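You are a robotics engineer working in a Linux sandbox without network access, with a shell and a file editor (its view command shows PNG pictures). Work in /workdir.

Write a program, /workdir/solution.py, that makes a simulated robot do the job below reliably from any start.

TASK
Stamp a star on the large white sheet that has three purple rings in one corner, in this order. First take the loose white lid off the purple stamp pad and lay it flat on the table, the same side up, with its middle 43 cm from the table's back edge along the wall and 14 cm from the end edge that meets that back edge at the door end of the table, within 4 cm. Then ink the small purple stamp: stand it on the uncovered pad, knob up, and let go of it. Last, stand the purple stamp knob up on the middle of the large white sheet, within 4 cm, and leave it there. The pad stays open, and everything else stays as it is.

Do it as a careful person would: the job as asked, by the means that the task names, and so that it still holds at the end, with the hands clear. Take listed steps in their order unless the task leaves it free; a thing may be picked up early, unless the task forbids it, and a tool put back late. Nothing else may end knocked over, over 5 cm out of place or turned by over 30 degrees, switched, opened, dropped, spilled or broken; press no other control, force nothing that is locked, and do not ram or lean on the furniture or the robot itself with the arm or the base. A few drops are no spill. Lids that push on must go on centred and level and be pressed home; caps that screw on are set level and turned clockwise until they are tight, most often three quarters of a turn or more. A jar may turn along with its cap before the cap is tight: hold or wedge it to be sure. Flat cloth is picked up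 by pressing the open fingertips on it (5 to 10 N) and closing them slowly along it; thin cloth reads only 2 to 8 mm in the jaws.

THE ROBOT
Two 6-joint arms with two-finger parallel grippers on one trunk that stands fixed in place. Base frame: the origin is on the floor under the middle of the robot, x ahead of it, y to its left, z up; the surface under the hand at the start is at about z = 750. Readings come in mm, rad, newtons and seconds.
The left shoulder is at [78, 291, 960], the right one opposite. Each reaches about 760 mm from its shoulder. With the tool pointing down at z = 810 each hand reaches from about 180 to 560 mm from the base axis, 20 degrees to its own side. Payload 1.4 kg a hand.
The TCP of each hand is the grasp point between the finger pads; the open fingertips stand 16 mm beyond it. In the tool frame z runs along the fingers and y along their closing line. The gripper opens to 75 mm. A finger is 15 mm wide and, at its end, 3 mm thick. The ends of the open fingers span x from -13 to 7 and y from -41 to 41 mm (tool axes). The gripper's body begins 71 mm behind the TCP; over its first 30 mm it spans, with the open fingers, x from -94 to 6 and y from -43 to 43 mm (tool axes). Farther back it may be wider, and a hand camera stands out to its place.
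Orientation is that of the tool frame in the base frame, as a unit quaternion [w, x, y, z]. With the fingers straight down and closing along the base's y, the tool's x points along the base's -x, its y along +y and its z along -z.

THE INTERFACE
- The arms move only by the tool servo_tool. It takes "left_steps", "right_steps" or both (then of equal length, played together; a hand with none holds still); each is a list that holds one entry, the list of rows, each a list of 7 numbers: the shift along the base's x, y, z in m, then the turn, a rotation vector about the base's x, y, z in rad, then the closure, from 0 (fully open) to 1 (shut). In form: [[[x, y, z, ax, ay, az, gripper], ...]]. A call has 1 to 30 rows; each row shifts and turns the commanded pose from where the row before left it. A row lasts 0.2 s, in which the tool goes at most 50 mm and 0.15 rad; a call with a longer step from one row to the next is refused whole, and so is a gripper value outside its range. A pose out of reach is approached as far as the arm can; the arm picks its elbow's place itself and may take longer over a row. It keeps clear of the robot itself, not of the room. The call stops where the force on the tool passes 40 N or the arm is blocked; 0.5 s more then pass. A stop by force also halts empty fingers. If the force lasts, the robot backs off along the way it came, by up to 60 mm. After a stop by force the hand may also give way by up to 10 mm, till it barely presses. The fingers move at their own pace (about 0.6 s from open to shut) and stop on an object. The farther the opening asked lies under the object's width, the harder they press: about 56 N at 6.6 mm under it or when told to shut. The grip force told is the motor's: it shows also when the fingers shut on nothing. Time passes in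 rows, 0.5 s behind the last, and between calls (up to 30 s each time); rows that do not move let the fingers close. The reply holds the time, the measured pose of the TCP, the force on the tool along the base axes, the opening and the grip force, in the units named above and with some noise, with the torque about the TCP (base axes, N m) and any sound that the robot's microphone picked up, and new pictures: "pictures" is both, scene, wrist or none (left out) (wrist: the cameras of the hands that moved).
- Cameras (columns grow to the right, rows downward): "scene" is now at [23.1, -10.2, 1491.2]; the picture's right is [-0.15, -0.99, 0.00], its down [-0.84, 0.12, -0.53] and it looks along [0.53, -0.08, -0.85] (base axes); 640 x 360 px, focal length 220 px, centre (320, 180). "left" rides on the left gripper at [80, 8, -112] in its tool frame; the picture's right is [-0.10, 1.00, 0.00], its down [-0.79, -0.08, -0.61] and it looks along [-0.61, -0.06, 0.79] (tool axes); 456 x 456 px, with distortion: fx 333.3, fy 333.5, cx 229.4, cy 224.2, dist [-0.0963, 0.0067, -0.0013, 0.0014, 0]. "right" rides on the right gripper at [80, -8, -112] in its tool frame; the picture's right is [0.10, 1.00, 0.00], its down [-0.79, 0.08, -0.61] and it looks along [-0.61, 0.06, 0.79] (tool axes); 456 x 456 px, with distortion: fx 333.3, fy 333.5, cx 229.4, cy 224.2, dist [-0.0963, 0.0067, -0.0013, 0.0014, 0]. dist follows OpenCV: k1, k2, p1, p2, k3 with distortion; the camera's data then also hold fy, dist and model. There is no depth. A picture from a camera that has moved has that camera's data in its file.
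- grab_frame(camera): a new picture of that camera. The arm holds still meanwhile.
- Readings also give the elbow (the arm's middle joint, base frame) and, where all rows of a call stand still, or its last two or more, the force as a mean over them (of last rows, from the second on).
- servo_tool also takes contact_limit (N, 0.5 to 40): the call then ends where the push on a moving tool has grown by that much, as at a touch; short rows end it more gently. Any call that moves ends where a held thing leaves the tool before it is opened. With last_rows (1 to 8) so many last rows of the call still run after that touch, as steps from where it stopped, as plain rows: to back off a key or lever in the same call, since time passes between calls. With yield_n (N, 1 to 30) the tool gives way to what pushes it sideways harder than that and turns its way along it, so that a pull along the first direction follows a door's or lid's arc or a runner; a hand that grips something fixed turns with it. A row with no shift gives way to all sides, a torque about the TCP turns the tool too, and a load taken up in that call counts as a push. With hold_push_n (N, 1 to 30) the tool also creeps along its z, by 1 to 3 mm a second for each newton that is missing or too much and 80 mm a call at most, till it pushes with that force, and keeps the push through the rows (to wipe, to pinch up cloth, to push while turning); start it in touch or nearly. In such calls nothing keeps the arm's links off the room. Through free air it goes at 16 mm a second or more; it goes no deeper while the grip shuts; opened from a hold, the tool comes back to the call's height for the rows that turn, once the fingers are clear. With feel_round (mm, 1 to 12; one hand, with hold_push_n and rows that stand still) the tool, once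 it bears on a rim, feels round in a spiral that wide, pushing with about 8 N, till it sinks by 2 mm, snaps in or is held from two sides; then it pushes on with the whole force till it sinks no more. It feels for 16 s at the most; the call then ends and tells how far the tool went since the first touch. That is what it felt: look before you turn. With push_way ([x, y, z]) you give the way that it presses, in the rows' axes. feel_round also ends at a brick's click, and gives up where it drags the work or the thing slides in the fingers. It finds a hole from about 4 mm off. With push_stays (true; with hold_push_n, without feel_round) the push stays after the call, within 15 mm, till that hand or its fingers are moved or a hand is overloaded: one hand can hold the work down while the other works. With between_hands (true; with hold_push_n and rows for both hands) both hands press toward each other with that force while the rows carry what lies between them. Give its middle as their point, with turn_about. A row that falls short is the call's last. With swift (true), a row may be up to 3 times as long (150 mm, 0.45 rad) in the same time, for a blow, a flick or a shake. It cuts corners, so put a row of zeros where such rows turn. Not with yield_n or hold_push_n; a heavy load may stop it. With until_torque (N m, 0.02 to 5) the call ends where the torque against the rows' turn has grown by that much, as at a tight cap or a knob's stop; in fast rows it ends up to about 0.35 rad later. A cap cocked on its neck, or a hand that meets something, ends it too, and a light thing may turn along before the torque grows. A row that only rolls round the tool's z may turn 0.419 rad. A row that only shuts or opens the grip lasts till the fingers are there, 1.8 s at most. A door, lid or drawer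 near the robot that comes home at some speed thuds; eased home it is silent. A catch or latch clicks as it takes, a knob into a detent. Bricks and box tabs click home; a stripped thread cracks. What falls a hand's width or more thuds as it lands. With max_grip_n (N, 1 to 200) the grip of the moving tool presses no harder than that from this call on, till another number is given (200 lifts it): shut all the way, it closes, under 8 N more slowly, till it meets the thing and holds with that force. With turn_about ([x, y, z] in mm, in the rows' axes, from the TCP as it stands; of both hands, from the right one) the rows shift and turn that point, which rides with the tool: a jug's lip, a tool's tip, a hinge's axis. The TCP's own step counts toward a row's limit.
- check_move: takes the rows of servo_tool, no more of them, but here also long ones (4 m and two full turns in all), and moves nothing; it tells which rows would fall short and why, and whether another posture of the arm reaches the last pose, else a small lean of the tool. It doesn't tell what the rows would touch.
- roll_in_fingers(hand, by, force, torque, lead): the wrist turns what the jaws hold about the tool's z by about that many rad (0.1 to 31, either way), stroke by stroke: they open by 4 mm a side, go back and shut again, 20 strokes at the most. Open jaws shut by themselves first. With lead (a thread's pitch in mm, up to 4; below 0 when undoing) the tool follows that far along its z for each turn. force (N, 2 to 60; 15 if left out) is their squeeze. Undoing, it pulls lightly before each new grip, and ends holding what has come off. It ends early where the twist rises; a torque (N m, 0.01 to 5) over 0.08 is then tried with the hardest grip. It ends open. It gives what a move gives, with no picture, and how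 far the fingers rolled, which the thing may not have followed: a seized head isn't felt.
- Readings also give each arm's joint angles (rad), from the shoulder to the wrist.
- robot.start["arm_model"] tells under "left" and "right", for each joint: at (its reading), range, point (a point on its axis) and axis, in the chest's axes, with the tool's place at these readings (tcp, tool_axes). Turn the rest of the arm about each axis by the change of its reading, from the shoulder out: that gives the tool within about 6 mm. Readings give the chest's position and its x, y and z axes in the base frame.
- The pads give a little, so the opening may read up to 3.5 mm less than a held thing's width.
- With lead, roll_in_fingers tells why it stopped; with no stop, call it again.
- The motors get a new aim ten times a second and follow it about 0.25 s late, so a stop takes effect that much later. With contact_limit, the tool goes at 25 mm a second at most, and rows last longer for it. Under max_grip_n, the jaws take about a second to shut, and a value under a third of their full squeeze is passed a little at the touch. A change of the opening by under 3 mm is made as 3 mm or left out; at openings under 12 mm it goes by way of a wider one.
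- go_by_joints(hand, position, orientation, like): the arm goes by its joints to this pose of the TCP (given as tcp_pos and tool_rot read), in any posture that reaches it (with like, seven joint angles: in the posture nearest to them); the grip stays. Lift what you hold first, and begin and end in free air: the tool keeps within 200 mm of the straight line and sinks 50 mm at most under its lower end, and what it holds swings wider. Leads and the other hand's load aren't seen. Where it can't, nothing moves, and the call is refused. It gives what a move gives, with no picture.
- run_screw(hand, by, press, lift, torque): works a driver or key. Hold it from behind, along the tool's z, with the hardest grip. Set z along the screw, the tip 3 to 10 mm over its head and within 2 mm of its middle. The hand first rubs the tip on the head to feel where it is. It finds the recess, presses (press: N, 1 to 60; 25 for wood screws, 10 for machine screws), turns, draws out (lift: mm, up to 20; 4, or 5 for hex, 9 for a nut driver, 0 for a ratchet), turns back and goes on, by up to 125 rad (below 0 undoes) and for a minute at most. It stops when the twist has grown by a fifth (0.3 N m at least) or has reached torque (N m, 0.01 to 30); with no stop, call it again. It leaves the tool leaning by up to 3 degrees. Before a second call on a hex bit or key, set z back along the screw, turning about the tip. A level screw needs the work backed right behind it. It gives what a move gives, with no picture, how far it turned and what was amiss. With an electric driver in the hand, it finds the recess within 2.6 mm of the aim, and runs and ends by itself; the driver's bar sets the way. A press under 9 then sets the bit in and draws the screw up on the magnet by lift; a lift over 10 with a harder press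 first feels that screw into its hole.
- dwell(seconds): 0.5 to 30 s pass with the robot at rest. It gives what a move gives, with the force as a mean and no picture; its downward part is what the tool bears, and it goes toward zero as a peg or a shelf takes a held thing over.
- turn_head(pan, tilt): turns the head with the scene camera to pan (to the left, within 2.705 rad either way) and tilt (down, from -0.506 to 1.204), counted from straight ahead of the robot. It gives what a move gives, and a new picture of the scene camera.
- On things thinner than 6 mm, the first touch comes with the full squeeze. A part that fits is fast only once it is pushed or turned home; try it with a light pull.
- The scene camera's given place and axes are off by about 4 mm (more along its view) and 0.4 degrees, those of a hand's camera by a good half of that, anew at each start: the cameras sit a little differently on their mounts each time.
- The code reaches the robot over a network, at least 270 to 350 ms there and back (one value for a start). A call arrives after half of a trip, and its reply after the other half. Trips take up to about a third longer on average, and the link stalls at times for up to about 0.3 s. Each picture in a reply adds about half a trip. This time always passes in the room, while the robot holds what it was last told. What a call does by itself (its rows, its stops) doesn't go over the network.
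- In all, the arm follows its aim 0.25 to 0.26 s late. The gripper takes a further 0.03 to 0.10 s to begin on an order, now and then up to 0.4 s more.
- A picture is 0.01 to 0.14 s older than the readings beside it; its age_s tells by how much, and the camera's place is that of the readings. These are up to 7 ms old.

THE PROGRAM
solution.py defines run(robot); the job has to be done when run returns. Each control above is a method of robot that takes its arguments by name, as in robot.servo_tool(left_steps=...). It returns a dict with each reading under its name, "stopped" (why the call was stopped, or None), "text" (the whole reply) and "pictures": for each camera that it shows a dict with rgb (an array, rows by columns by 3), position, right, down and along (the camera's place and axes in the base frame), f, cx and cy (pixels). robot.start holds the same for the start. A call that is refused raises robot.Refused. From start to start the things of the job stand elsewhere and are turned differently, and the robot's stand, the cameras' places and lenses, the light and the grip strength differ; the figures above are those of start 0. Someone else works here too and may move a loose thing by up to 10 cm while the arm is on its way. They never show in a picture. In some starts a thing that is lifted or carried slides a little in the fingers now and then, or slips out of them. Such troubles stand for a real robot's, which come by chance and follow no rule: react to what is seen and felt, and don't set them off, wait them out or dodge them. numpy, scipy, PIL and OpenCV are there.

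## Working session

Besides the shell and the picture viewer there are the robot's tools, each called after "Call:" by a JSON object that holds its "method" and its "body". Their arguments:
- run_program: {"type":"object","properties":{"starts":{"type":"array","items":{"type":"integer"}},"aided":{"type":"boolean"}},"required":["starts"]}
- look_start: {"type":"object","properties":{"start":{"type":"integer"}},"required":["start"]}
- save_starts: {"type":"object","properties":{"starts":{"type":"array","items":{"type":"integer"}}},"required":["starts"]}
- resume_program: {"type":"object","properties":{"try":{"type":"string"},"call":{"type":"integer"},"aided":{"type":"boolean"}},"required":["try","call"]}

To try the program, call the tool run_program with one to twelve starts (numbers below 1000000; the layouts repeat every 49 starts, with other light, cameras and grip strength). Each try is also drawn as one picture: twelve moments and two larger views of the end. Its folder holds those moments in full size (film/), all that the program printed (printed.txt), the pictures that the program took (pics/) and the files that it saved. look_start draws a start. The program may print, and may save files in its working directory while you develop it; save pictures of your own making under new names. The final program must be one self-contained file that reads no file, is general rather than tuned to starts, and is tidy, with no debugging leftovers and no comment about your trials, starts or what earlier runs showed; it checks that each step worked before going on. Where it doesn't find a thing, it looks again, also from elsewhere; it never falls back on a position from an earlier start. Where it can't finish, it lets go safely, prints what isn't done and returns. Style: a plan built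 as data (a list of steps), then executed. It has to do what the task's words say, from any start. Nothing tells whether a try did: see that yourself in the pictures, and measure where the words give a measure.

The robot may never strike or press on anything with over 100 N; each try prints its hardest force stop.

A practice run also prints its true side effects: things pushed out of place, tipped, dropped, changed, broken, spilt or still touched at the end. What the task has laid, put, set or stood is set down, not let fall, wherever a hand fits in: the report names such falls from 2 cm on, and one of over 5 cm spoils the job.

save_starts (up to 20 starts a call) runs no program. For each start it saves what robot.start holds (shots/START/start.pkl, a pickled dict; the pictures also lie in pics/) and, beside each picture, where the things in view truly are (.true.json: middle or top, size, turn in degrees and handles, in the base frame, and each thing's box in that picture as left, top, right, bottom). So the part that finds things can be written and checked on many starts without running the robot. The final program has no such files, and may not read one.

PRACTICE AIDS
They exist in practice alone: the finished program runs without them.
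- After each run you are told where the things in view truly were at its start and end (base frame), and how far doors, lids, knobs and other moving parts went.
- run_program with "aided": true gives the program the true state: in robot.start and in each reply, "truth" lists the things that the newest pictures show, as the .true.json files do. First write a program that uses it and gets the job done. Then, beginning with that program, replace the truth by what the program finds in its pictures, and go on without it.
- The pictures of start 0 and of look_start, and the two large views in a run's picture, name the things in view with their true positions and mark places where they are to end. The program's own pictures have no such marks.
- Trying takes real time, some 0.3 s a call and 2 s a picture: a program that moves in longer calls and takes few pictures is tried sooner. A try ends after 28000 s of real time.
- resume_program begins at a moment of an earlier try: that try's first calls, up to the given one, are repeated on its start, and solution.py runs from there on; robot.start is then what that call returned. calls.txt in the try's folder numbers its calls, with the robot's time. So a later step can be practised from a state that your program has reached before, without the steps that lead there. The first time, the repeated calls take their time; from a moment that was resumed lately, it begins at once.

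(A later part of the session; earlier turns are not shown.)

```bash
cd /workdir && sed -n 420,820p dev/main.py
```

```text
        for point, axis, angle in zip(self.points, self.axes, q - self.at):
            points.append(rot @ point + shift)
            axes.append(rot @ axis)
            joint = turn(np.degrees(angle) * axis)
            shift, rot = shift + rot @ (point - joint @ point), rot @ joint
        tcp, axes = rot @ self.home[0] + shift, np.array(axes)
        return (tcp, rot @ self.home[1]), np.vstack([np.cross(axes, tcp - np.array(points)).T, axes.T])

    def jacobian(self):
        return self.chain(np.array(self.read("joint angles"))[self.JOINTS])[1]

    def elbow_bend(self, p, R):
        """The elbow's bend in rad with the tool at this pose; 0 if that is out of reach."""
        q, weights = self.at.copy(), np.repeat([1, 200], 3)
        for _ in range(40):
            pose, jacobian = self.chain(q)
            miss, jacobian = weights * gap(pose, self.as_read(p, R)), weights[:, None] * jacobian
            if np.linalg.norm(miss) < 0.3:
                return q[2]
            step = np.linalg.solve(jacobian.T @ jacobian + 25 * np.eye(6), jacobian.T @ miss)
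            q = np.clip(q + step * min(1, 0.3 / np.abs(step).max()), *self.limits.T)
        return 0.0

    def servo(self, way, shares, rest=2, **options):
        """Go this way (mm and rad), a share of it in each row, and stand still. A first row takes up the joints'
        slack in the direction of the move. Gives what is missing; fails if stopped or if the load is gone."""
        before, jacobian = self.reading(), self.jacobian()
        turns, slack = np.linalg.solve(jacobian, np.c_[way, self.lead]).T
        lead = jacobian @ np.where(np.abs(turns) > 0.002, self.SLACK * np.sign(turns), slack * way.any())
        steps = [lead - self.lead, *np.outer(shares, way), *np.zeros((rest, 6))]
        rows = [[*map(float, np.r_[step[:3] / 1000, step[3:]]), self.closure] for step in steps]
        self.parked = False
        stopped = self.link.call("servo_tool", **{f"{self.name}_steps": [rows]}, **options)["stopped"]
        missing, jacobian = way - gap(before, self.reading()), self.jacobian()
        self.lead = jacobian @ np.clip(np.linalg.solve(jacobian, lead + missing), -self.SLACK, self.SLACK)
        if self.load and not self.has(self.load):
            name, self.load = self.load.name, None
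            raise Failed(f"the {name} slipped out of the fingers")
        if stopped:
            raise Failed(f"the {self.name} hand was stopped: {stopped}")
        return missing

    def has(self, thing):
        least, most = GRIPS[thing.name].widths
        return least < self.opening < most

    def move(self, p, R, pace=30.0):
        """Go straight to a pose, by up to `pace` mm a row, easing in and out."""
        way = gap(self.reading(), self.as_read(p, R))
        count = int(min(np.ceil(max(np.linalg.norm(way[:3]) / pace, np.linalg.norm(way[3:]) / 0.09)) + 1, 27))
        weights = np.minimum(np.minimum(np.arange(count) + 1, count - np.arange(count)), 2.0)
        self.servo(way, weights / weights.sum())

    def settle(self, p, R, within, pace=8.0):
        """Move again and again by what is missing, since the soft joints stop short."""
        for _ in range(6):
            missing = gap(self.pose(), (p, R))
            if np.linalg.norm(missing[:3]) < within and np.linalg.norm(missing[3:]) < 0.025:
                return
            self.move(p, R, pace)
            if self.push > 12:
                raise Failed(f"the {self.name} hand bears on something")

    def jaws(self, opening, force=200):
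        self.closure = float(1 - opening / FULL_OPENING)
        self.servo(np.zeros(6), [], rest=4, max_grip_n=force)

    def lower_until_borne(self, height):
        """Creep down until the support, expected with the TCP at this height, stops the load."""
        stalled = []
        for _ in range(40):
            missing = self.servo(np.array([0, 0, -2.0, 0, 0, 0]), [1])
            stalled = stalled + [missing] if missing[2] < -1.2 else []
            over = self.pose()[0][2] - height
            if len(stalled) >= (3 if over < 6 else 6) or over < -9:
                break
        self.lead = self.lead + sum(stalled)

    def withdraw(self):
        """Lift the open hand off what stands between its fingers, and up over everything on the table."""
        for height, pace in ((50, 8), (110, 15)):
            p, R = self.pose()
            if p[2] < TABLE + height - 10:
                back = 0.4 * (height - 50) * heading(self.bearing(p))
                self.move(np.r_[p[:2], TABLE + height] - back, R, pace)

    def park(self):
        """Swing the hand aside, out of the head's view."""
        if not self.parked:
            self.withdraw()
            side, self.closure = 1 if self.name == "left" else -1, 0.0
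            self.move(np.array([230, side * 520, TABLE + 250]), tool_axes(side * 50, 0), pace=35)
            self.parked = True

    def look(self, freedom, doubt, span=0):
        """Take a picture and fit the things and the hand's error to it. Gives how well each thing matched."""
        view = View(self.link.picture(self.name), self.grey, self.reading(), self.mount)
        view.hide_gripper(self.opening)
        view.error = self.error.copy()
        matched = view.fit(freedom, doubt, span)
        if max(matched.values()) > 0.5:
            self.error = view.error
        return matched


# ---------------------------------------------------------------- grips

def lid_grip(hand, lid, lean):
    """The tool's pose on the lid. Along one long side the pad lies bare, so the jaws take the lid's near end wall,
    turned a little so that the finger on that side bears on the wall's corner and stands off the pad."""
    side = 1 if lid.axes[:, 0] @ (lid.foot - hand.points[0]) > 0 else -1
    azimuth = lid.yaw + (10 if side > 0 else 170)
    R = tool_axes(azimuth, lean)
    corner = lid.place([-46 * side, 31.5, 0])
    p = corner - 6.5 * heading(azimuth) - 32.7 * side * heading(azimuth + 90)
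    p[2] = max(corner[2] + 2.2, TABLE + 3.5) - (R @ FINGERTIP)[2]
    return p, R


def stamp_grip(hand, stamp, lean):
    """The tool's pose on the stamp's knob, leaning no more than keeps the hand's camera off the table."""
    azimuth = hand.bearing(stamp.foot)
    while True:
        R = tool_axes(azimuth, lean)
        p = stamp.foot + 15.5 * UP - R @ FINGERTIP + 1.0 * heading(azimuth)
        if (p + R @ CAMERA)[2] > CAMERA_LOWEST:
            return p, R
        lean -= 1


# The stages of the approach are (height over the grip, tolerance, whether to look from there).
Grip = namedtuple("Grip", "pose opening force widths stages")
GRIPS = {"lid": Grip(lid_grip, 75.0, 14, (56.0, 70.0), [(45, 8.0, True), (20, 3.0, True), (0, 1.6, True)]),
         "stamp": Grip(stamp_grip, 52.0, 25, (8.0, 19.0), [(45, 8.0, True), (20, 4.0, True), (0, 2.5, False)])}


def least_lean(hand, *things):
    """The least lean with which the hand can hold each of these, and lift it, with its elbow still bent."""
    for lean in range(28, 63, 2):
        poses = (GRIPS[thing.name].pose(hand, thing, lean) for thing in things)
        if all(hand.elbow_bend(p + 20 * UP, R) > np.interp(lean, [42, 56, 62], [0.95, 0.6, 0.35]) for p, R in poses):
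            return lean
    return np.inf


# ---------------------------------------------------------------- the job

class Scene:
    """What the head knows: where the things stand, and where they are to go."""

    def __init__(self, link, hands):
        self.link, self.hands = link, hands
        self.things, self.corner, self.to_wall = {}, None, None
        self.gazes, self.gaze = deque([(0.15, 0.9), (0.4, 0.95), (-0.1, 0.85), (0.15, 1.05)]), None

    def top_view(self):
        if self.gaze != self.gazes[0]:
            self.link.call("turn_head", pan=self.gazes[0][0], tilt=self.gazes[0][1])
            self.gaze = self.gazes[0]
        return TopView(self.link.picture("scene"))

    def survey(self):
        """With the hands aside, find everything anew, turning the head elsewhere while something is missing."""
        for hand in self.hands:
            hand.park()
        for _ in self.gazes.copy():
            try:
                return self.find(self.top_view())
            except Failed as failure:
                trouble = failure
                self.gazes.rotate(-1)
        raise trouble

    def find(self, top):
        if self.corner is None:
            self.corner, self.to_wall = top.corner()
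        self.things = top.things()
        lid, pad, stamp = (self.things.get(name) for name in ("lid", "pad", "stamp"))
        if lid and not pad and apart(lid.foot, self.lid_place().foot) > 60:
            self.things["pad"] = Thing("pad", lid.foot, lid.yaw)
            lid.foot[2] += LID_ON_PAD
        if stamp and pad and pad.holds(top.lowered(stamp.foot, INK_HEIGHT), 3):
            stamp.foot = top.lowered(stamp.foot, INK_HEIGHT) + INK_HEIGHT * UP
        for name in SHAPES:
            if name not in self.things:
                raise Failed(f"the {name} was not found")

    def lid_place(self):
        foot = self.corner - LID_FROM_BACK_EDGE * heading(self.to_wall) - LID_FROM_END_EDGE * heading(self.to_wall + 90)
        yaw = self.to_wall - 90
        return Thing("lid", foot, yaw if self.things["lid"].axes[:, 0] @ heading(yaw) > 0 else yaw + 180)

    def ink_place(self):
        """On the ink; toward the right shoulder where the pad is a long reach for the hand that takes the stamp on."""
        pad, shoulder = self.things["pad"], self.hands[1].points[0]
        way = np.sign((shoulder - pad.foot) @ pad.axes) * np.interp(apart(shoulder, pad.foot), [620, 690], [0, 1])
        return Thing("stamp", pad.place([19 * way[0], 6 * way[1], INK_HEIGHT]))

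    def sheet_place(self):
        return Thing("stamp", self.things["sheet"].foot)

    def lid_is_laid(self):
        return apart(self.things["lid"].foot, self.lid_place().foot) < 25

    def stamp_is_on_pad(self):
        return self.things["pad"].holds(self.things["stamp"].foot, 10)

    def stamp_is_on_sheet(self):
        return apart(self.things["stamp"].foot, self.things["sheet"].foot) < 32


class Transfer:
    """One try at a step: its methods are the actions that the plan lists."""

    def __init__(self, scene, step):
        self.scene, self.step, self.grip = scene, step, GRIPS[step.thing]
        self.thing, self.pad, self.sheet = (scene.things[name] for name in (step.thing, "pad", "sheet"))
        self.hand = min(scene.hands, key=lambda hand: least_lean(hand, self.thing, self.target))
        self.lean, self.hold, self.origin, self.level = None, None, None, None

    @property
    def target(self):
        return self.step.target(self.scene)

    def landmarks(self):
        """The sheet steadies the hand's fit, unless the camera is so low that it shows as a mere sliver."""
        p, R = self.hand.pose()
        return {self.sheet: FIXED} if (p + R @ CAMERA)[2] > TABLE + 45 else {}

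    def sight(self, doubt, span):
        """Find the standing thing anew in the hand's camera."""
        freedom = {**self.landmarks(), self.thing: STANDING}
        if self.thing.name == "stamp" and self.pad.holds(self.thing.foot):
            freedom[self.pad] = STANDING
        if self.hand.look(freedom, doubt, span)[self.thing.name] < 0.55:
            raise Failed(f"the {self.thing.name} is not where it was seen")

    def inspect(self):
        """Look at the thing from above and behind, with the sheet in the same picture."""
        aim = self.thing.foot + 0.25 * (self.sheet.foot - self.thing.foot) * (self.thing.name == "stamp")
        azimuth = self.hand.bearing(aim)
        self.hand.closure = 1 - self.grip.opening / FULL_OPENING
        self.hand.move(aim + 115 * UP - min(130, apart(aim, self.hand.points[0]) - 280) * heading(azimuth), tool_axes(azimuth, 26))
        self.sight((4, 10), span=57)

    def orient_lid(self):
        """The head cannot tell the lid's two long sides apart; the hand's camera can."""
        lid, turned = self.thing, Thing("lid", self.thing.foot, self.thing.yaw + 180)
        scores = [self.hand.look({**self.landmarks(), one: STANDING}, (1, 4))["lid"] for one in (turned, lid)]
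        if scores[0] > scores[1]:
            lid.foot, lid.axes = turned.foot, turned.axes

    def approach(self):
        """Close in on the thing in stages."""
        self.lean = least_lean(self.hand, self.thing, self.target)
        if self.lean == np.inf:
            raise Failed(f"the {self.thing.name} or its place is out of reach")
        for height, within, looking in self.grip.stages:
            for _ in range(3):
                p, R = self.grip.pose(self.hand, self.thing, self.lean)
                self.hand.settle(p + height * UP, R, within, pace=20 if height > 40 else 8)
                if looking:
                    self.sight((0.8, 4), span=21)
                miss = np.linalg.norm(self.grip.pose(self.hand, self.thing, self.lean)[0] + height * UP - self.hand.pose()[0])
                if miss < 1.6 * within:
                    break
            if miss > within + 4:
                raise Failed(f"the {self.hand.name} hand does not get to the {self.thing.name}")

    def take(self):
        """Grip the thing and lift it just clear of what lies on its way."""
        self.hand.jaws(0, self.grip.force)
        if not self.hand.has(self.thing):
            raise Failed(f"the fingers did not get hold of the {self.thing.name}")
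        self.hand.load, self.origin = self.thing, Thing(self.thing.name, self.thing.foot, self.thing.yaw)
        p, R = self.hand.pose()
        self.hold = (self.thing.foot - p) @ R * [1, self.thing.name == "lid", 1]
        stamp, way = self.scene.things["stamp"], np.linspace(self.thing.foot, self.target.foot, 12)
        in_the_way = stamp is not self.thing and min(apart(stamp.foot, point) for point in way) < 70
        self.level = TABLE + (36 if in_the_way else 22)
        self.hand.settle(p + (self.level - self.thing.foot[2]) * UP, R, 4.0, pace=6)

    def sight_load(self, others, span):
        """Look at the held thing, which may have slid in the fingers, and at others. Gives how well each matched."""
        p, R = self.hand.pose()
        self.thing.foot = p + R @ self.hold
        matched = self.hand.look({**others, self.thing: LOOSE}, (0.7, 3) if others else (0, 0), span)
        if matched[self.thing.name] > 0.55:
            p, R = self.hand.pose()
            self.hold = (self.thing.foot - p) @ R
        return matched

    def check_pad_stayed(self):
        if self.origin.foot[2] > TABLE:
            self.pad.foot, self.pad.axes = self.origin.foot - LID_ON_PAD * UP, self.origin.axes
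            if self.sight_load({**self.landmarks(), self.pad: STANDING}, span=0)["pad"] < 0.3:
                raise Failed("the pad did not stay on the table")

    def pose_on(self, place):
        """The tool's pose with the held thing standing at this place."""
        R = self.grip.pose(self.hand, place, self.lean)[1]
        return place.foot - R @ self.hold, R

    def carry(self, place=None):
        """Carry to over the place, in short legs so that the load keeps its height."""
        place = place or self.target
        (p0, R0), (p, R) = self.hand.pose(), self.pose_on(place)
        p[2] += self.level - place.foot[2]
        way, legs = gap((p0, R0), (p, R)), int(apart(p, p0) / 80) + 1
        for share in np.arange(1, legs + 1) / legs:
            self.hand.move(p0 + share * way[:3], turn(np.degrees(share * way[3:])) @ R0, pace=14)

    def aim_at_pad(self):
        for _ in range(3):
            if self.sight_load({self.pad: STANDING}, span=24)["pad"] < 0.5:
                raise Failed("the pad is not where it was seen")
            if apart(self.pose_on(self.target)[0], self.hand.pose()[0]) < 8:
                return
            self.carry()

    def aim_at_sheet(self):
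        for _ in range(3):
            if self.scene.top_view().view.fit({self.sheet: STANDING}, (0, 0), span=33)["sheet"] < 0.35:
                raise Failed("the sheet is not where it was seen")
            if apart(self.pose_on(self.target)[0], self.hand.pose()[0]) < 12:
                break
            self.carry()
        self.sight_load(self.landmarks(), span=0)

    def set_down(self, place=None):
        """Stand the held thing at the place, let go and lift the hand off."""
        place = place or self.target
        p, R = self.pose_on(place)
        self.hand.settle(p + 7 * UP, R, 3.0, pace=6)
        self.let_go(p[2])
        self.thing.foot[2], self.thing.axes = place.foot[2], place.axes

    def let_go(self, height):
        if self.hand.load:
            self.hand.lower_until_borne(height)
            p, R = self.hand.pose()
            self.hand.load, self.thing.foot = None, p + R @ self.hold
        self.hand.jaws(self.grip.opening)
        self.hand.withdraw()

    def abandon(self):
        """Put back what is held, or else set it down where it is, and draw the hand away."""
        if self.hand.load:
            with suppress(Failed):
                self.carry(self.origin)
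                self.set_down(self.origin)
        if not self.hand.parked:
            with suppress(Failed):
                self.let_go(TABLE - (self.hand.pose()[1] @ self.hold)[2] if self.hand.load else None)


Step = namedtuple("Step", "words thing target holds actions")
PLAN = [
    Step("lay the lid on the table", "lid", Scene.lid_place, Scene.lid_is_laid,
         [Transfer.inspect, Transfer.orient_lid, Transfer.approach, Transfer.take, Transfer.check_pad_stayed,
          Transfer.carry, Transfer.set_down, Transfer.inspect]),
    Step("stand the stamp on the pad", "stamp", Scene.ink_place, Scene.stamp_is_on_pad,
         [Transfer.inspect, Transfer.approach, Transfer.take, Transfer.carry, Transfer.aim_at_pad,
          Transfer.set_down, Transfer.inspect]),
    Step("stand the stamp on the sheet", "stamp", Scene.sheet_place, Scene.stamp_is_on_sheet,
         [Transfer.inspect, Transfer.approach, Transfer.take, Transfer.carry, Transfer.aim_at_sheet,
          Transfer.set_down, Transfer.inspect]),
]
TRIES = 12


def steps_left(scene, done):
    """The plan from the first step that does not hold. A step once done may give way to a later one on its thing."""
    for number, step in enumerate(PLAN):
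        if step.holds(scene):
            done.add(number)
        elif number not in done or not any(s.thing == step.thing and s.holds(scene) for s in PLAN[number:]):
            return PLAN[number:]
    return []


def run(robot):
    link = Link(robot)
    scene = Scene(link, [Hand(link, "left"), Hand(link, "right")])
    left, done = PLAN, set()
    for tries_left in range(TRIES, -1, -1):
        transfer = None
        try:
            scene.survey()
            left = steps_left(scene, done)
            if not left or not tries_left:
                break
            transfer = Transfer(scene, left[0])
            for action in left[0].actions:
                action(transfer)
        except Failed as failure:
            print(f"Trouble at '{left[0].words}': {failure}")
            scene.gazes.rotate(-1)
            if transfer:
                transfer.abandon()
    print("Not done: " + "; ".join(step.words for step in left) if left else "Done.")
```

```bash
cd /workdir && cat dev/wrap.py dev/mk.sh dev/show.py dev/dh.py dev/mont.py; ls runs/012_start0 runs/012_start1
```

```text
# ======== development wrapper ========
import pickle, copy, time
np.set_printoptions(precision=1, suppress=True, linewidth=220)
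LOG = []
SPY = False
def _tr(reply):
    return ' '.join(f"{t['name'].split()[-1]}{[int(v) for v in t['centre'][:2]]}z{t['foot_top_z'][0]:.0f}y{t['yaw']:.0f}t{t['tilt']}" for t in reply.get('truth', []) if 'tilt' in t and t['name'] != 'sun stamp') + ''.join(f" sheet{[int(v) for v in t['centre'][:2]]}" for t in reply.get('truth', []) if 'own_corners' in t)
def _th(t):
    return f"{t.name}{t.foot}y{t.yaw:.1f}t{np.degrees(np.arccos(min(1,t.axes[2,2]))):.0f}"
_call = Link.call
def call(self, control, **a):
    if SPY and control == 'servo_tool': a['pictures'] = 'scene'
    r = _call(self, control, **a)
    LOG.append(dict(kind='call', n=getattr(self, 'n', 0) + 1, control=control, args=a, reply={k: v for k, v in r.items() if k != 'pictures'}))
    self.n = getattr(self, 'n', 0) + 1
    if control == 'servo_tool':
        h = 'left' if 'left_steps' in a else 'right'
        rows = np.array(a[h + '_steps'][0])
        print(f"  #{self.n} t{r['t']} {h[0]} d{rows[:,:3].sum(0)*1000} at{np.array(r[h+'_tcp_pos'])} F{np.array(r.get(h+'_mean force',r[h+'_contact_force']))} w{r[h+'_gripper_width']} g{r[h+'_grasp_force']} el{r[h+'_joint angles'][3]:.2f} cam{(np.array(r[h+'_tcp_pos'])+Rotation.from_quat(np.roll(r[h+'_tool_rot'],-1)).apply(CAMERA))[2]:.0f}", _tr(r) if SPY else '', r['stopped'] or '', [l for l in r['text'].split('\n') if 'sound' in l or 'heard' in l or 'short' in l] or '')
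    return r
Link.call = call
def picture(self, camera):
    self.shot = self.robot.grab_frame(camera=camera); Link.one = self
    self.n = getattr(self, 'n', 0) + 1
    return self.shot['pictures'][camera]
Link.picture = picture
_fit = View.fit
def fit(self, freedom, doubt, span=0, **k):
    self.before = ([(t.name, t.foot.copy(), t.axes.copy(), f) for t, f in freedom.items()], self.error.copy(), doubt, span)
    m = _fit(self, freedom, doubt, span, **k)
    View.last = (self, list(freedom), m)
    if self.size[0] > 500 and span:
        print('HEADFIT', m, _th(list(freedom)[0]), '|', _tr(Link.one.shot)); LOG.append(dict(kind='headfit', n=Link.one.n, reply=Link.one.shot, before=self.before))
    return m
View.fit = fit
def _draw(rgb, v, things, name):
    im = rgb[..., ::-1].copy()
    for t in things:
        for u in v.outline(t, things)[1]: im[int(round(u[1])), int(round(u[0]))] = (0, 255, 0)
    cv2.imwrite(name, im)
_look = Hand.look
def look(self, freedom, doubt, span=0):
    m = _look(self, freedom, doubt, span)
    v, things, _ = View.last; r = {**self.link.reply, **self.link.shot}
    print(f"LOOK #{self.link.n} {self.name[0]} err{v.error} tcp{self.pose()[0]}", ' '.join(f"{_th(t)}q{m[t.name]:.2f}" if t.name != 'sheet' else f"sh{m[t.name]:.2f}" for t in things), '|', _tr(r))
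    LOG.append(dict(kind='look', n=self.link.n, hand=self.name, reply=r, grey=self.grey, mount=self.mount, before=v.before))
    _draw(r['pictures'][self.name]['rgb'], v, things, f"v{self.link.n:03d}_{self.name[0]}.png")
    return m
Hand.look = look
_find = Scene.find
def find(self, top):
    try:
        _find(self, top)
    finally:
        LOG.append(dict(kind='head', n=self.link.n, reply=self.link.shot))
        print(f"SURVEY #{self.link.n}", ' '.join(_th(t) for t in self.things.values()), 'goal', self.lid_place().foot if 'lid' in self.things else None, '|', _tr(self.link.shot))
Scene.find = find
def _traced(f):
    def g(t):
        print('==', f.__name__, t.hand.name, t.lean)
        f(t)
        if f.__name__ == 'aim_at_sheet': print('   sheet', _th(t.sheet))
    return g
PLAN = [s._replace(actions=[_traced(a) for a in s.actions]) for s in PLAN]
_run = run
def run(robot):
    LOG.append(dict(kind='start', n=0, reply=robot.start))
    try:
        _run(robot)
    finally:
        pickle.dump(LOG, open('log.pkl', 'wb'))
#!/bin/sh
cd /workdir; cat dev/main.py dev/wrap.py | sed "s/^SPY = False/SPY = ${1:-False}/" > solution.py; python3 -c "import ast;ast.parse(open('/workdir/solution.py').read())"
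import sys,re
# print a log with the truth shown only where it changes
last={}
for line in open(sys.argv[1]):
    line=line.rstrip()
    def f(m):
        k=m.group(1); v=m.group(0)
        if last.get(k)==v: return ''
        last[k]=v; return v
    line=re.sub(r'(lid|stamp|pad)\[-?\d+, -?\d+\]z\d+y-?\d+t\d+ ?',f,line)
    line=re.sub(r'(sheet)\[-?\d+, -?\d+\] ?',f,line)
    line=re.sub(r' +',' ',line).replace('[ ','[').replace(' ]',']')
    print(line[:250])
import sys,pickle,time; sys.path.insert(0,'/workdir/dev')
from main import *
def show(p,name='/tmp/a.png'):
    T=TopView(p)
    print(T.wood_level, np.percentile(T.maps['brown'][T.table],[5,50,95]))
    w=T.maps['white']
    ims=[np.clip(w*2,0,255),np.clip(T.maps['brown']*600+100,0,255),T.table*255]
    im=np.hstack(ims).astype(np.uint8)
    raw=np.clip((p['rgb']/255.)**0.6*255,0,255).astype(np.uint8)[...,::-1]
    out=np.zeros((560+360,1260,3),np.uint8); out[:560]=im[...,None]; out[560:,:640]=raw
    cv2.imwrite(name,out)
if __name__=='__main__':
    P=[l[2]['pictures']['scene'] for l in pickle.load(open('/workdir/runs/007_start1/log.pkl','rb')) if l[0]=='head']
    show(P[0])
import sys
from PIL import Image, ImageDraw
def mont(files,out,cols=3,scale=1):
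    ims=[Image.open(f).convert('RGB') for f in files]
    ims=[i.resize((int(i.width*scale),int(i.height*scale)),Image.LANCZOS) for i in ims]
    w=max(i.width for i in ims);h=max(i.height for i in ims)
    m=Image.new('RGB',(w*cols,h*((len(ims)+cols-1)//cols)))
    for k,i in enumerate(ims):
        ImageDraw.Draw(i).text((3,3),files[k].split('/')[-1],fill=(255,255,0))
        m.paste(i,((k%cols)*w,(k//cols)*h))
    m.save(out)
if __name__=='__main__': mont(sys.argv[4:],sys.argv[1],int(sys.argv[2]),float(sys.argv[3]))
runs/012_start0:
calls.txt
film
film.png
log.pkl
pics
printed.txt
solution.py
v006_l.png
v007_l.png
v008_l.png
v010_l.png
v013_l.png
v017_l.png
v021_l.png
v037_l.png
v041_l.png
v043_l.png
v045_l.png
v058_l.png
v060_l.png
v062_l.png
v076_l.png
v078_l.png
v080_l.png
v088_l.png
v101_l.png
v105_r.png
v107_r.png
v109_r.png
v119_r.png
v131_r.png
v137_l.png

runs/012_start1:
calls.txt
film
film.png
log.pkl
pics
printed.txt
solution.py
v006_l.png
v007_l.png
v008_l.png
v010_l.png
v012_l.png
v019_l.png
v022_l.png
v040_l.png
v044_l.png
v046_l.png
v048_l.png
v057_l.png
v070_l.png
v074_r.png
v076_r.png
v078_r.png
v091_r.png
v104_r.png
v108_l.png
```

```bash
cd /workdir && python3 dev/show.py runs/012_start1/printed.txt
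```

```text
 #1 t4.1 l d[-105.5 313.5 43.4] at[229.6 519.8 1001.2] F[-0.4 -1.9 -1.3] w75.0 g0.0 el1.54 cam1112 lid[638, 119]z752y-19t0 stamp[602, 35]z750y164t0 pad[638, 120]z750y-19t0 sheet[716, -119]
 #2 t8.4 r d[-30.6 -438.5 -1.9] at[229.8 -519. 1001.8] F[-2.5 4.3 -2.9] w75.0 g0.1 el1.54 cam1113 
SURVEY #4 sheet[718.5 -111.9 750.]y44.7t0 lid[642.7 127.2 752.3]y-18.7t0 stamp[601.1 41.7 750.]y0.0t0 pad[642.7 127.2 750.]y-18.7t0 goal [398.6 204.3 750.] | 
== inspect left None
 #5 t15.8 l d[289.6 -357.4 -130.9] at[516.4 167.3 872.] F[-7. 2.7 -0.7] w75.0 g0.1 el1.53 cam935 
LOOK #6 l err[-0. -0.9 1.7 2.3 6.1 -2.9] tcp[514.8 174.1 873.5] sh1.00 lid[638.3 124.7 752.3]y-18.3t0q0.99 | 
== orient_lid left None
LOOK #7 l err[0.1 -0.8 1.8 2.3 6.7 -3.3] tcp[514.8 174.8 873.9] sh1.00 lid[636.5 119.1 752.3]y161.8t0q0.78 | 
LOOK #8 l err[0.1 -0.8 1.8 2.2 6.9 -3.3] tcp[515. 174.9 873.9] sh1.00 lid[638.6 125.1 752.3]y-18.4t0q0.97 | 
== approach left None
 #9 t20.6 l d[82.1 -37.2 -56.4] at[602.9 128.5 818.8] F[-9.9 3.9 0.1] w75.0 g0.1 el0.96 cam880 
LOOK #10 l err[0. -1. 1.6 1.6 7.1 -1.8] tcp[601.5 135.9 819.5] sh1.00 lid[637.5 124.4 752.3]y-18.1t0q0.94 | 
 #11 t23.8 l d[-9. 0.8 -32.] at[595.6 128.6 791.4] F[1.7 -0.1 1.6] w75.0 g0.2 el1.03 cam854 
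LOOK #12 l err[0.2 -0.9 1.6 1.9 8.5 -1.6] tcp[594.2 137.3 791.8] sh1.00 lid[637. 124.8 752.3]y-18.3t0q0.94 | 
 #13 t26.8 l d[-0.7 -0.1 -19.8] at[594.9 127.8 769.9] F[-2.9 1.3 2.1] w75.0 g0.0 el1.05 cam833 
 #14 t28.8 l d[1.3 0.5 9.5] at[592.2 128.6 767.3] F[7.4 -2.2 -0.7] w75.0 g0.1 el1.06 cam831 
 #15 t30.8 l d[1.5 0.9 3.9] at[592. 129. 767.8] F[5. -1.8 -2.3] w75.0 g0.0 el1.07 cam832 
 #16 t32.8 l d[1.6 -0. 4.3] at[591.6 129.8 768.7] F[0.3 -0.2 -2.5] w75.0 g0.1 el1.06 cam833 
 #17 t34.7 l d[1.9 -0.8 2.5] at[594.8 128.9 773.9] F[4.7 -1.7 -1.4] w75.0 g0.0 el1.06 cam837 
 #18 t36.6 l d[-4.8 1.2 -14.3] at[594. 129. 771.] F[-3. 1.1 0.2] w75.0 g0.0 el1.07 cam834 
LOOK #19 l err[0.4 -0.9 1.8 2.8 8.3 -1.9] tcp[591.7 137.6 771.3] sh0.95 lid[636.3 125.8 752.3]y-18.4t0q0.95 | 
== take left 28
 #20 t39.2 l d[2.3 -1.5 6.1] at[593.7 127.9 770.8] F[1.7 -0.5 -0.8] w64.5 g14.3 el1.07 cam834 lid[638, 118]z752y-18t0 pad[638, 119]z750y-18t0 
 #21 t41.9 l d[2.4 -0.8 26.6] at[593.9 128.2 789.3] F[3.3 -0.9 -2.6] w64.5 g14.5 el1.04 cam852 lid[638, 118]z770y-18t0 pad[637, 120]z750y-18t0 
== check_pad_stayed left 28
LOOK #22 l err[0.3 -0.6 1.7 1.9 8. -0.9] tcp[592.7 136.4 789.1] sh1.00 pad[638.7 125. 750.]y-17.9t0q0.94 lid[637.9 124. 770.9]y-17.6t1q0.87 | 
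== carry left 28
 #23 t45.5 l d[-58.3 25.4 -1.5] at[537. 151.7 791.8] F[4.1 -1.6 -1.5] w64.5 g14.4 el1.53 cam854 lid[578, 134]z774y-25t0 
 #24 t48.2 l d[-59.3 26.1 -1.6] at[478.3 177.6 792.2] F[6.2 -2.1 -2.3] w64.5 g14.2 el1.89 cam855 lid[517, 155]z776y-31t0 
 #25 t51.0 l d[-58.5 25. -0.8] at[420.3 202.7 794.] F[5. -2. -1.6] w64.5 g14.5 el2.19 cam856 lid[456, 175]z778y-38t1 
 #26 t53.8 l d[-57.8 25.2 -0.2] at[363.9 226.5 794.9] F[3.9 -1.2 -1.6] w64.5 g14.3 el2.44 cam856 lid[397, 195]z779y-45t1 
== set_down left 28
 #27 t56.3 l d[-4.9 2. -23.6] at[361. 229.5 775.6] F[-1. -0.5 1.5] w64.5 g14.3 el2.47 cam837 lid[395, 198]z760y-45t1 
 #28 t58.0 l d[1.4 -0.2 -1.6] at[361.6 229.3 774.1] F[-0.5 -0.1 2.6] w64.5 g14.8 el2.47 cam836 lid[395, 198]z759y-45t1 
 #29 t59.9 l d[0. -0. -2.] at[362.1 228.7 773.] F[0.3 -0.2 2.5] w64.5 g13.7 el2.47 cam834 lid[396, 198]z757y-45t1 
 #30 t61.6 l d[0.6 -0.1 -1.8] at[361.8 228.9 770.5] F[-1.1 0. 1.8] w64.5 g14.4 el2.47 cam832 lid[395, 198]z755y-45t1 
 #31 t63.4 l d[-0.5 0.1 -2.7] at[362.3 228.7 767.2] F[-0.7 -0.1 2.6] w64.5 g14.0 el2.47 cam829 lid[396, 198]z752y-45t1 
 #32 t65.2 l d[1.2 -0.2 -3.] at[363.4 228.6 765.4] F[-0.4 -0. 2.7] w64.5 g14.2 el2.47 cam827 lid[397, 197]z750y-45t1 
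 #33 t66.9 l d[0.6 -0.1 -2.] at[365. 228.3 764.9] F[-0.8 0.3 4.3] w64.5 g13.9 el2.48 cam825 lid[399, 197]z750y-45t0 
 #34 t68.7 l d[0.3 -0.1 -1.9] at[366.3 228. 764.9] F[-0.8 0.1 5.3] w64.5 g14.3 el2.48 cam825 lid[400, 197]z750y-45t0 
 #35 t70.5 l d[0. 0. -2.] at[368.7 226.7 764.6] F[-2.7 0.1 7.8] w64.5 g14.2 el2.48 cam823 lid[403, 195]z750y-45t0 
 #36 t72.5 l d[9.8 -2.8 9.6] at[371.2 226. 765.4] F[-1.6 0.3 0.3] w75.0 g0.0 el2.48 cam822 
 #37 t75.3 l d[3.7 -0.7 38.9] at[374. 225.8 801.3] F[0.3 -0.1 -3.5] w75.0 g0.1 el2.44 cam857 
 #38 t78.0 l d[-26.7 7.2 57.1] at[347.5 232.6 858.2] F[-0.9 -1.4 -3.2] w75.0 g0.1 el2.43 cam915 
== inspect left 28
 #39 t80.6 l d[-17.7 -17.3 7.9] at[330.7 216.5 866.5] F[-1.1 1.8 -2.7] w75.0 g0.0 el2.40 cam933 
LOOK #40 l err[0.9 -0.8 2.1 0.6 11.6 -3.1] tcp[331.7 228.2 869.] sh1.00 lid[405.8 204.9 750.]y-45.0t0q0.98 | 
 #41 t85.7 l d[-90.4 297.8 131.5] at[243.1 512. 1001.6] F[-3.2 -4.8 -3.6] w75.0 g0.1 el1.52 cam1113 
SURVEY #42 sheet[718.4 -111.9 750.]y44.7t0 lid[406.2 201.6 750.]y-44.7t0 pad[641. 127.2 750.]y-19.4t0 stamp[601. 42.4 750.]y0.0t0 goal [398.6 204.3 750.] | 
== inspect left None
 #43 t92.1 l d[270.4 -461.9 -136.] at[509.9 55.3 868.4] F[-7.2 4.5 -0.3] w52.1 g0.0 el1.26 cam934 
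LOOK #44 l err[0.3 -0.6 2. 0.8 9.2 0.1] tcp[513. 63.9 867.8] sh1.00 stamp[605. 41. 750.]y0.8t0q0.93 | 
== approach left None
 #45 t95.9 l d[92.4 -20.6 -39.8] at[602.3 28.7 830.5] F[-6.4 2.7 -0.] w52.1 g0.0 el0.89 cam874 
LOOK #46 l err[0.5 -0.5 2.5 1.5 7.3 -0.6] tcp[603.8 36.1 830.] sh1.00 stamp[605.3 41.1 750.]y-1.5t0q0.95 | 
 #47 t99.1 l d[-3.1 7. -36.4] at[603.1 35.1 799.4] F[1.7 -1.6 1.7] w52.1 g0.2 el0.96 cam843 
LOOK #48 l err[0.4 -0.4 2.4 1.8 7.3 -1.7] tcp[603.7 42.7 799.6] sh1.00 stamp[605. 40.7 750.]y-3.1t0q0.99 | 
 #49 t102.1 l d[-1.8 -2.9 -21.] at[601.7 33.8 778.1] F[-0.3 0.3 1.3] w52.1 g0.0 el0.98 cam822 
 #50 t104.1 l d[3.3 -1.1 14.8] at[602.1 33.7 780.8] F[-0.1 -0. -1.1] w52.1 g0.0 el0.97 cam826 
== take left 36
 #51 t106.1 l d[0.1 0.9 -4.8] at[602.4 33.7 780.8] F[-6.5 3.1 0.7] w17.0 g0.0 el0.97 cam826 
 #52 t108.7 l d[2.3 -1.1 29.6] at[601.2 34.9 794.4] F[1.2 -0.7 -2.5] w11.8 g21.9 el0.95 cam840 stamp[601, 37]z762y164t1 
 #53 t110.8 l d[1.2 -1.2 8.4] at[604.6 32.9 808.1] F[8.6 -4.1 -1.4] w11.8 g21.8 el0.92 cam852 stamp[605, 35]z776y164t1 
 #54 t112.8 l d[-2.3 0.6 -5.3] at[601.8 34.1 802.8] F[9.4 -4.3 -1.] w11.8 g21.6 el0.95 cam848 stamp[602, 37]z771y164t1 
== carry left 36
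 #55 t115.3 l d[10.1 45.4 0.7] at[610.6 77.1 802.2] F[6.8 -3.2 -1.6] w11.8 g21.4 el1.04 cam847 stamp[610, 78]z771y168t1 
 #56 t117.9 l d[9.2 44.1 0.5] at[619.7 120.2 802.8] F[7.7 -3.1 -1.5] w11.8 g22.0 el1.10 cam848 stamp[619, 121]z772y173t1 
== aim_at_pad left 36
LOOK #57 l err[0.6 -0.5 2.3 2.9 7.4 -1.8] tcp[618.2 128.2 802.5] pad[638.5 127.2 750.]y-17.7t0q0.95 stamp[623.8 126.3 770.]y-1.9t1q0.96 | 
== set_down left 36
 #58 t120.7 l d[-5.2 1.2 -0.5] at[614.9 122.3 803.] F[9.2 -3.1 -1.7] w11.8 g22.0 el1.15 cam848 stamp[613, 123]z772y173t1 
 #59 t122.4 l d[-3.3 1.1 -14.4] at[614.1 122.5 799.5] F[3.2 -1.7 0.4] w11.8 g21.5 el1.16 cam844 stamp[613, 123]z769y173t1 
 #60 t124.1 l d[-0.8 0.3 -4.4] at[613.6 122.8 796.8] F[3.1 -1.4 1.1] w11.8 g21.9 el1.18 cam841 stamp[613, 123]z767y173t1 
 #61 t125.9 l d[-0.9 0.3 -3.8] at[613.6 122.8 794.7] F[3.3 -1.3 0.8] w11.8 g21.5 el1.19 cam839 stamp[613, 123]z765y173t1 
 #62 t127.7 l d[-0.5 0.2 -3.8] at[614.2 122.5 793.8] F[0.4 -0.4 1.3] w11.8 g21.3 el1.19 cam837 stamp[613, 123]z764y173t1 
 #63 t129.5 l d[1. -0.3 -1.5] at[613.5 122.8 791.7] F[-3.1 0.8 1.4] w11.8 g21.6 el1.19 cam835 stamp[613, 123]z762y173t1 
 #64 t131.3 l d[0. -0. -2.] at[613.9 122.7 791.5] F[-8. 2.3 2.7] w11.8 g21.2 el1.19 cam835 pad[638, 120]z750y-18t0 
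 #65 t133.0 l d[0. -0. -2.] at[615.6 122.5 791.5] F[-2.6 0.1 3.] w11.8 g21.5 el1.19 cam834 stamp[615, 123]z762y173t1 pad[638, 119]z750y-18t0 
 #66 t134.8 l d[0.5 -0.2 -1.8] at[616. 122.2 791.5] F[-3.1 1.1 2.5] w11.8 g22.0 el1.19 cam834 pad[639, 119]z750y-18t0 
 #67 t136.7 l d[4.7 -1.3 13.2] at[618.3 121.8 793.] F[1.6 -1. 0.1] w51.7 g0.0 el1.19 cam834 stamp[616, 123]z762y173t0 
 #68 t139.4 l d[-22.4 6.8 72.4] at[597.8 129. 858.2] F[8.3 -2.9 -0.8] w51.7 g0.1 el1.28 cam899 
== inspect left 36
 #69 t141.8 l d[-73.7 -20.5 14.5] at[525.1 109.8 871.2] F[6.9 -2.3 -0.3] w51.7 g0.1 el1.29 cam939 
LOOK #70 l err[0.5 -0.7 2.1 0.4 9.4 0.5] tcp[528.1 118.7 870.5] sh1.00 stamp[618.7 129.3 762.5]y3.5t0q1.00 pad[642.2 125.6 750.]y-17.7t0q0.99 | 
 #71 t147.6 l d[-284.7 407.3 129.7] at[238.2 515.1 1009.1] F[-2.7 -4.8 -3.1] w74.8 g0.0 el1.49 cam1121 
SURVEY #72 sheet[718.4 -111.9 750.]y44.7t0 lid[406.3 201.6 750.]y-44.7t0 pad[641.2 126.6 750.]y-18.9t0 stamp[612.9 129. 762.5]y0.0t0 goal [398.6 204.3 750.] | 
== inspect right None
 #73 t154.9 r d[300.9 521.7 -124.5] at[531.4 0. 882.8] F[-7.7 -5.2 -1.4] w52.1 g0.1 el0.84 cam946 
LOOK #74 r err[-1.8 0.5 5.3 -2.9 2.7 -0.1] tcp[532.1 3.7 884.2] sh1.00 stamp[619.6 131.9 762.5]y2.7t0q0.92 pad[643.5 129. 750.]y-18.4t0q1.00 | 
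== approach right None
 #75 t159.4 r d[81.5 124.3 -50.2] at[612.6 122.9 831.6] F[-9.6 -8.6 1.1] w52.1 g0.0 el0.69 cam828 
LOOK #76 r err[-0.9 1.2 4.5 2.1 2.5 0.7] tcp[610.7 124.3 829.2] sh0.58 stamp[618.3 135.4 762.5]y10.2t0q0.86 pad[641.2 131.2 750.]y-19.0t0q1.00 | 
 #77 t162.7 r d[-0.8 5.2 -21.7] at[614.2 129.9 813.3] F[-5.2 -4.3 2.5] w52.1 g0.1 el0.68 cam807 
LOOK #78 r err[-0.6 1. 4.4 3.3 1.1 0.6] tcp[612.7 129.7 810.1] sh0.25 stamp[618.6 134.7 762.5]y15.5t0q0.78 pad[641.7 130.5 750.]y-19.0t0q0.99 | 
 #79 t166.0 r d[-1.3 -2.5 -25.5] at[612.4 129.7 788.] F[-6.7 -5.4 1.9] w52.1 g0.0 el0.69 cam783 
 #80 t168.0 r d[1.8 0.2 11.] at[611.6 127.9 785.] F[-1. -0.5 -1.] w52.1 g0.0 el0.70 cam781 
 #81 t170.1 r d[1.8 1.6 10.5] at[610.4 128.1 786.4] F[3. 2.1 -2.5] w52.1 g0.1 el0.72 cam782 
 #82 t172.3 r d[3. 1.4 9.1] at[613.4 130.2 796.9] F[1.7 1.4 -1.9] w52.1 g0.1 el0.69 cam791 
== take right 56
 #83 t174.4 r d[-2.8 0.7 -7.3] at[613.4 132.4 799.9] F[-0.6 -0.8 0.2] w13.0 g2.5 el0.68 cam794 stamp[614, 125]z761y173t8 pad[638, 120]z750y-18t0 
 #84 t176.6 r d[1.5 1.2 17.7] at[613.1 130.9 803.5] F[3.2 2.5 -2.6] w11.8 g21.5 el0.67 cam798 stamp[612, 125]z763y173t3 pad[639, 120]z750y-18t0 
 #85 t178.8 r d[0.3 1.5 5.9] at[614.3 132.8 813.2] F[7.2 5.4 -2.5] w11.8 g21.4 el0.66 cam806 stamp[614, 127]z773y173t3 
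== carry right 56
 #86 t181.6 r d[26.5 -63. 0.4] at[638. 73.3 813.5] F[10.2 7.5 -2.6] w11.8 g21.9 el0.88 cam807 stamp[636, 70]z774y167t3 
 #87 t184.4 r d[26.1 -64. -1.1] at[664.7 8.4 815.4] F[3.9 2.4 -1.6] w11.8 g21.6 el0.97 cam810 stamp[663, 6]z777y161t3 
 #88 t187.2 r d[25.1 -62.6 -1.] at[689.6 -52.4 814.9] F[2. 1.4 -1.9] w11.8 g21.1 el0.99 cam810 stamp[688, -55]z778y156t3 
 #89 t190.0 r d[22.3 -62.1 -13.] at[715.3 -113.9 818.6] F[-7.1 -1.8 0.9] w11.8 g21.4 el0.94 cam813 stamp[714, -116]z783y151t3 
== aim_at_sheet right 56
HEADFIT {'sheet': np.float64(0.7254901960784313)} sheet[718.1 -111.8 750.]y44.6t0 | 
LOOK #91 r err[-1.7 -0. 4.7 1.1 4.5 -2.] tcp[711.8 -110.3 818.4] sh0.97 stamp[724.8 -103.5 783.]y15.2t3q0.91 | stamp[715, -116]z783y151t3 
 sheet sheet[718.1 -111.8 750.]y44.6t0
== set_down right 56
 #92 t194.4 r d[-6.5 -8.8 -28.1] at[711. -121.7 794.5] F[1.6 1. 1.7] w11.8 g21.4 el0.97 cam792 stamp[710, -124]z759y150t3 
 #93 t196.2 r d[1. 0.3 -1.] at[710.8 -121.6 793.] F[-2.6 -0.6 2.1] w11.8 g20.6 el0.97 cam792 stamp[710, -124]z757y150t3 
 #94 t198.0 r d[-0.1 -0. -2.4] at[710.7 -121.3 791.3] F[0.1 0. 2.2] w11.8 g21.7 el0.97 cam790 stamp[710, -124]z756y150t3 
 #95 t199.8 r d[0.6 0.2 -1.4] at[710.8 -121.8 790.] F[-2. -0.3 2.1] w11.8 g21.1 el0.97 cam789 stamp[710, -125]z754y150t3 
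 #96 t201.5 r d[0. 0. -2.] at[710.4 -121.8 785.8] F[-5. -1.3 2.2] w11.8 g21.4 el0.97 cam785 stamp[709, -125]z750y150t3 sheet[718, -121]
 #97 t203.3 r d[-0.5 -0.2 -4.4] at[711.7 -121.3 785.9] F[-2.2 -0.7 2.2] w11.8 g21.4 el0.97 cam784 stamp[711, -124]z750y150t3 sheet[719, -122]
 #98 t205.1 r d[1.5 0.4 -0.5] at[713.7 -121.9 785.8] F[-2.4 -0.5 2.5] w11.8 g21.5 el0.97 cam782 stamp[713, -125]z750y150t3 sheet[722, -125]
 #99 t206.9 r d[1.6 0.5 -0.2] at[714.4 -121.5 785.] F[-6.3 -1.7 2.8] w11.8 g21.5 el0.97 cam781 stamp[714, -125]z750y150t2 sheet[723, -127]
 #100 t208.9 r d[5.7 1.7 12.6] at[718.1 -121. 788.2] F[0.1 -0.1 0.2] w51.7 g0.0 el0.98 cam780 stamp[715, -124]z750y149t0 
 #101 t211.1 r d[-0.7 -0.2 15.1] at[716.1 -121.6 788.6] F[8. 2.4 -3.1] w51.7 g0.0 el0.98 cam782 
 #102 t214.0 r d[-23.3 -6.5 71.3] at[695.6 -127.6 864.1] F[8.6 2.8 -2.1] w51.7 g0.1 el1.15 cam857 
== inspect right 56
 #103 t217.2 r d[-93.5 -20.4 3.7] at[601.7 -149.6 880.] F[-5.6 -2.2 -0.8] w51.7 g0.1 el0.81 cam943 
LOOK #104 r err[-2.1 -0.3 5.7 3. 13.3 -2.2] tcp[593.8 -138.3 879.8] sh1.00 stamp[709.7 -108.7 750.]y-8.7t0q1.00 | 
 #105 t222.9 r d[-376.8 -384.6 129.7] at[225.6 -532.3 1005.1] F[-1.2 2.9 -1.9] w74.8 g0.0 el1.50 cam1116 
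SURVEY #106 sheet[725.7 -120.1 750.]y45.1t0 lid[406.2 201.6 750.]y-44.6t0 pad[642.6 127.2 750.]y-19.2t0 stamp[601.9 145.9 750.]y0.0t0 goal [398.6 204.3 750.] | 
== inspect left None
 #107 t229.0 l d[271. -400.7 -139.1] at[505.8 118.7 871.] F[-6.9 3.2 -0.3] w51.7 g0.1 el1.47 cam937 
LOOK #108 l err[0.4 -0.6 2.2 -0.1 9.6 -1.] tcp[508.5 127.9 871.8] sh1.00 stamp[613.1 143.2 750.]y-1.3t0q0.28 | 
Trouble at 'stand the stamp on the pad': the stamp is not where it was seen
 #109 t231.8 l d[1. 0.7 3.9] at[507. 119. 871.7] F[-0.7 0.2 -0.3] w51.7 g0.1 el1.47 cam937 
 #110 t236.6 l d[-269.3 397.6 131.1] at[240.3 511.8 1003.] F[-2. -3.8 -2.6] w74.8 g0.0 el1.53 cam1114 
SURVEY #112 sheet[722.9 -119.5 750.]y45.3t0 lid[404.5 202.2 750.]y-44.6t0 pad[640.2 128. 750.]y-18.7t0 stamp[710.4 -115. 750.]y0.0t0 goal [398.6 204.3 750.] | 
Done.
```

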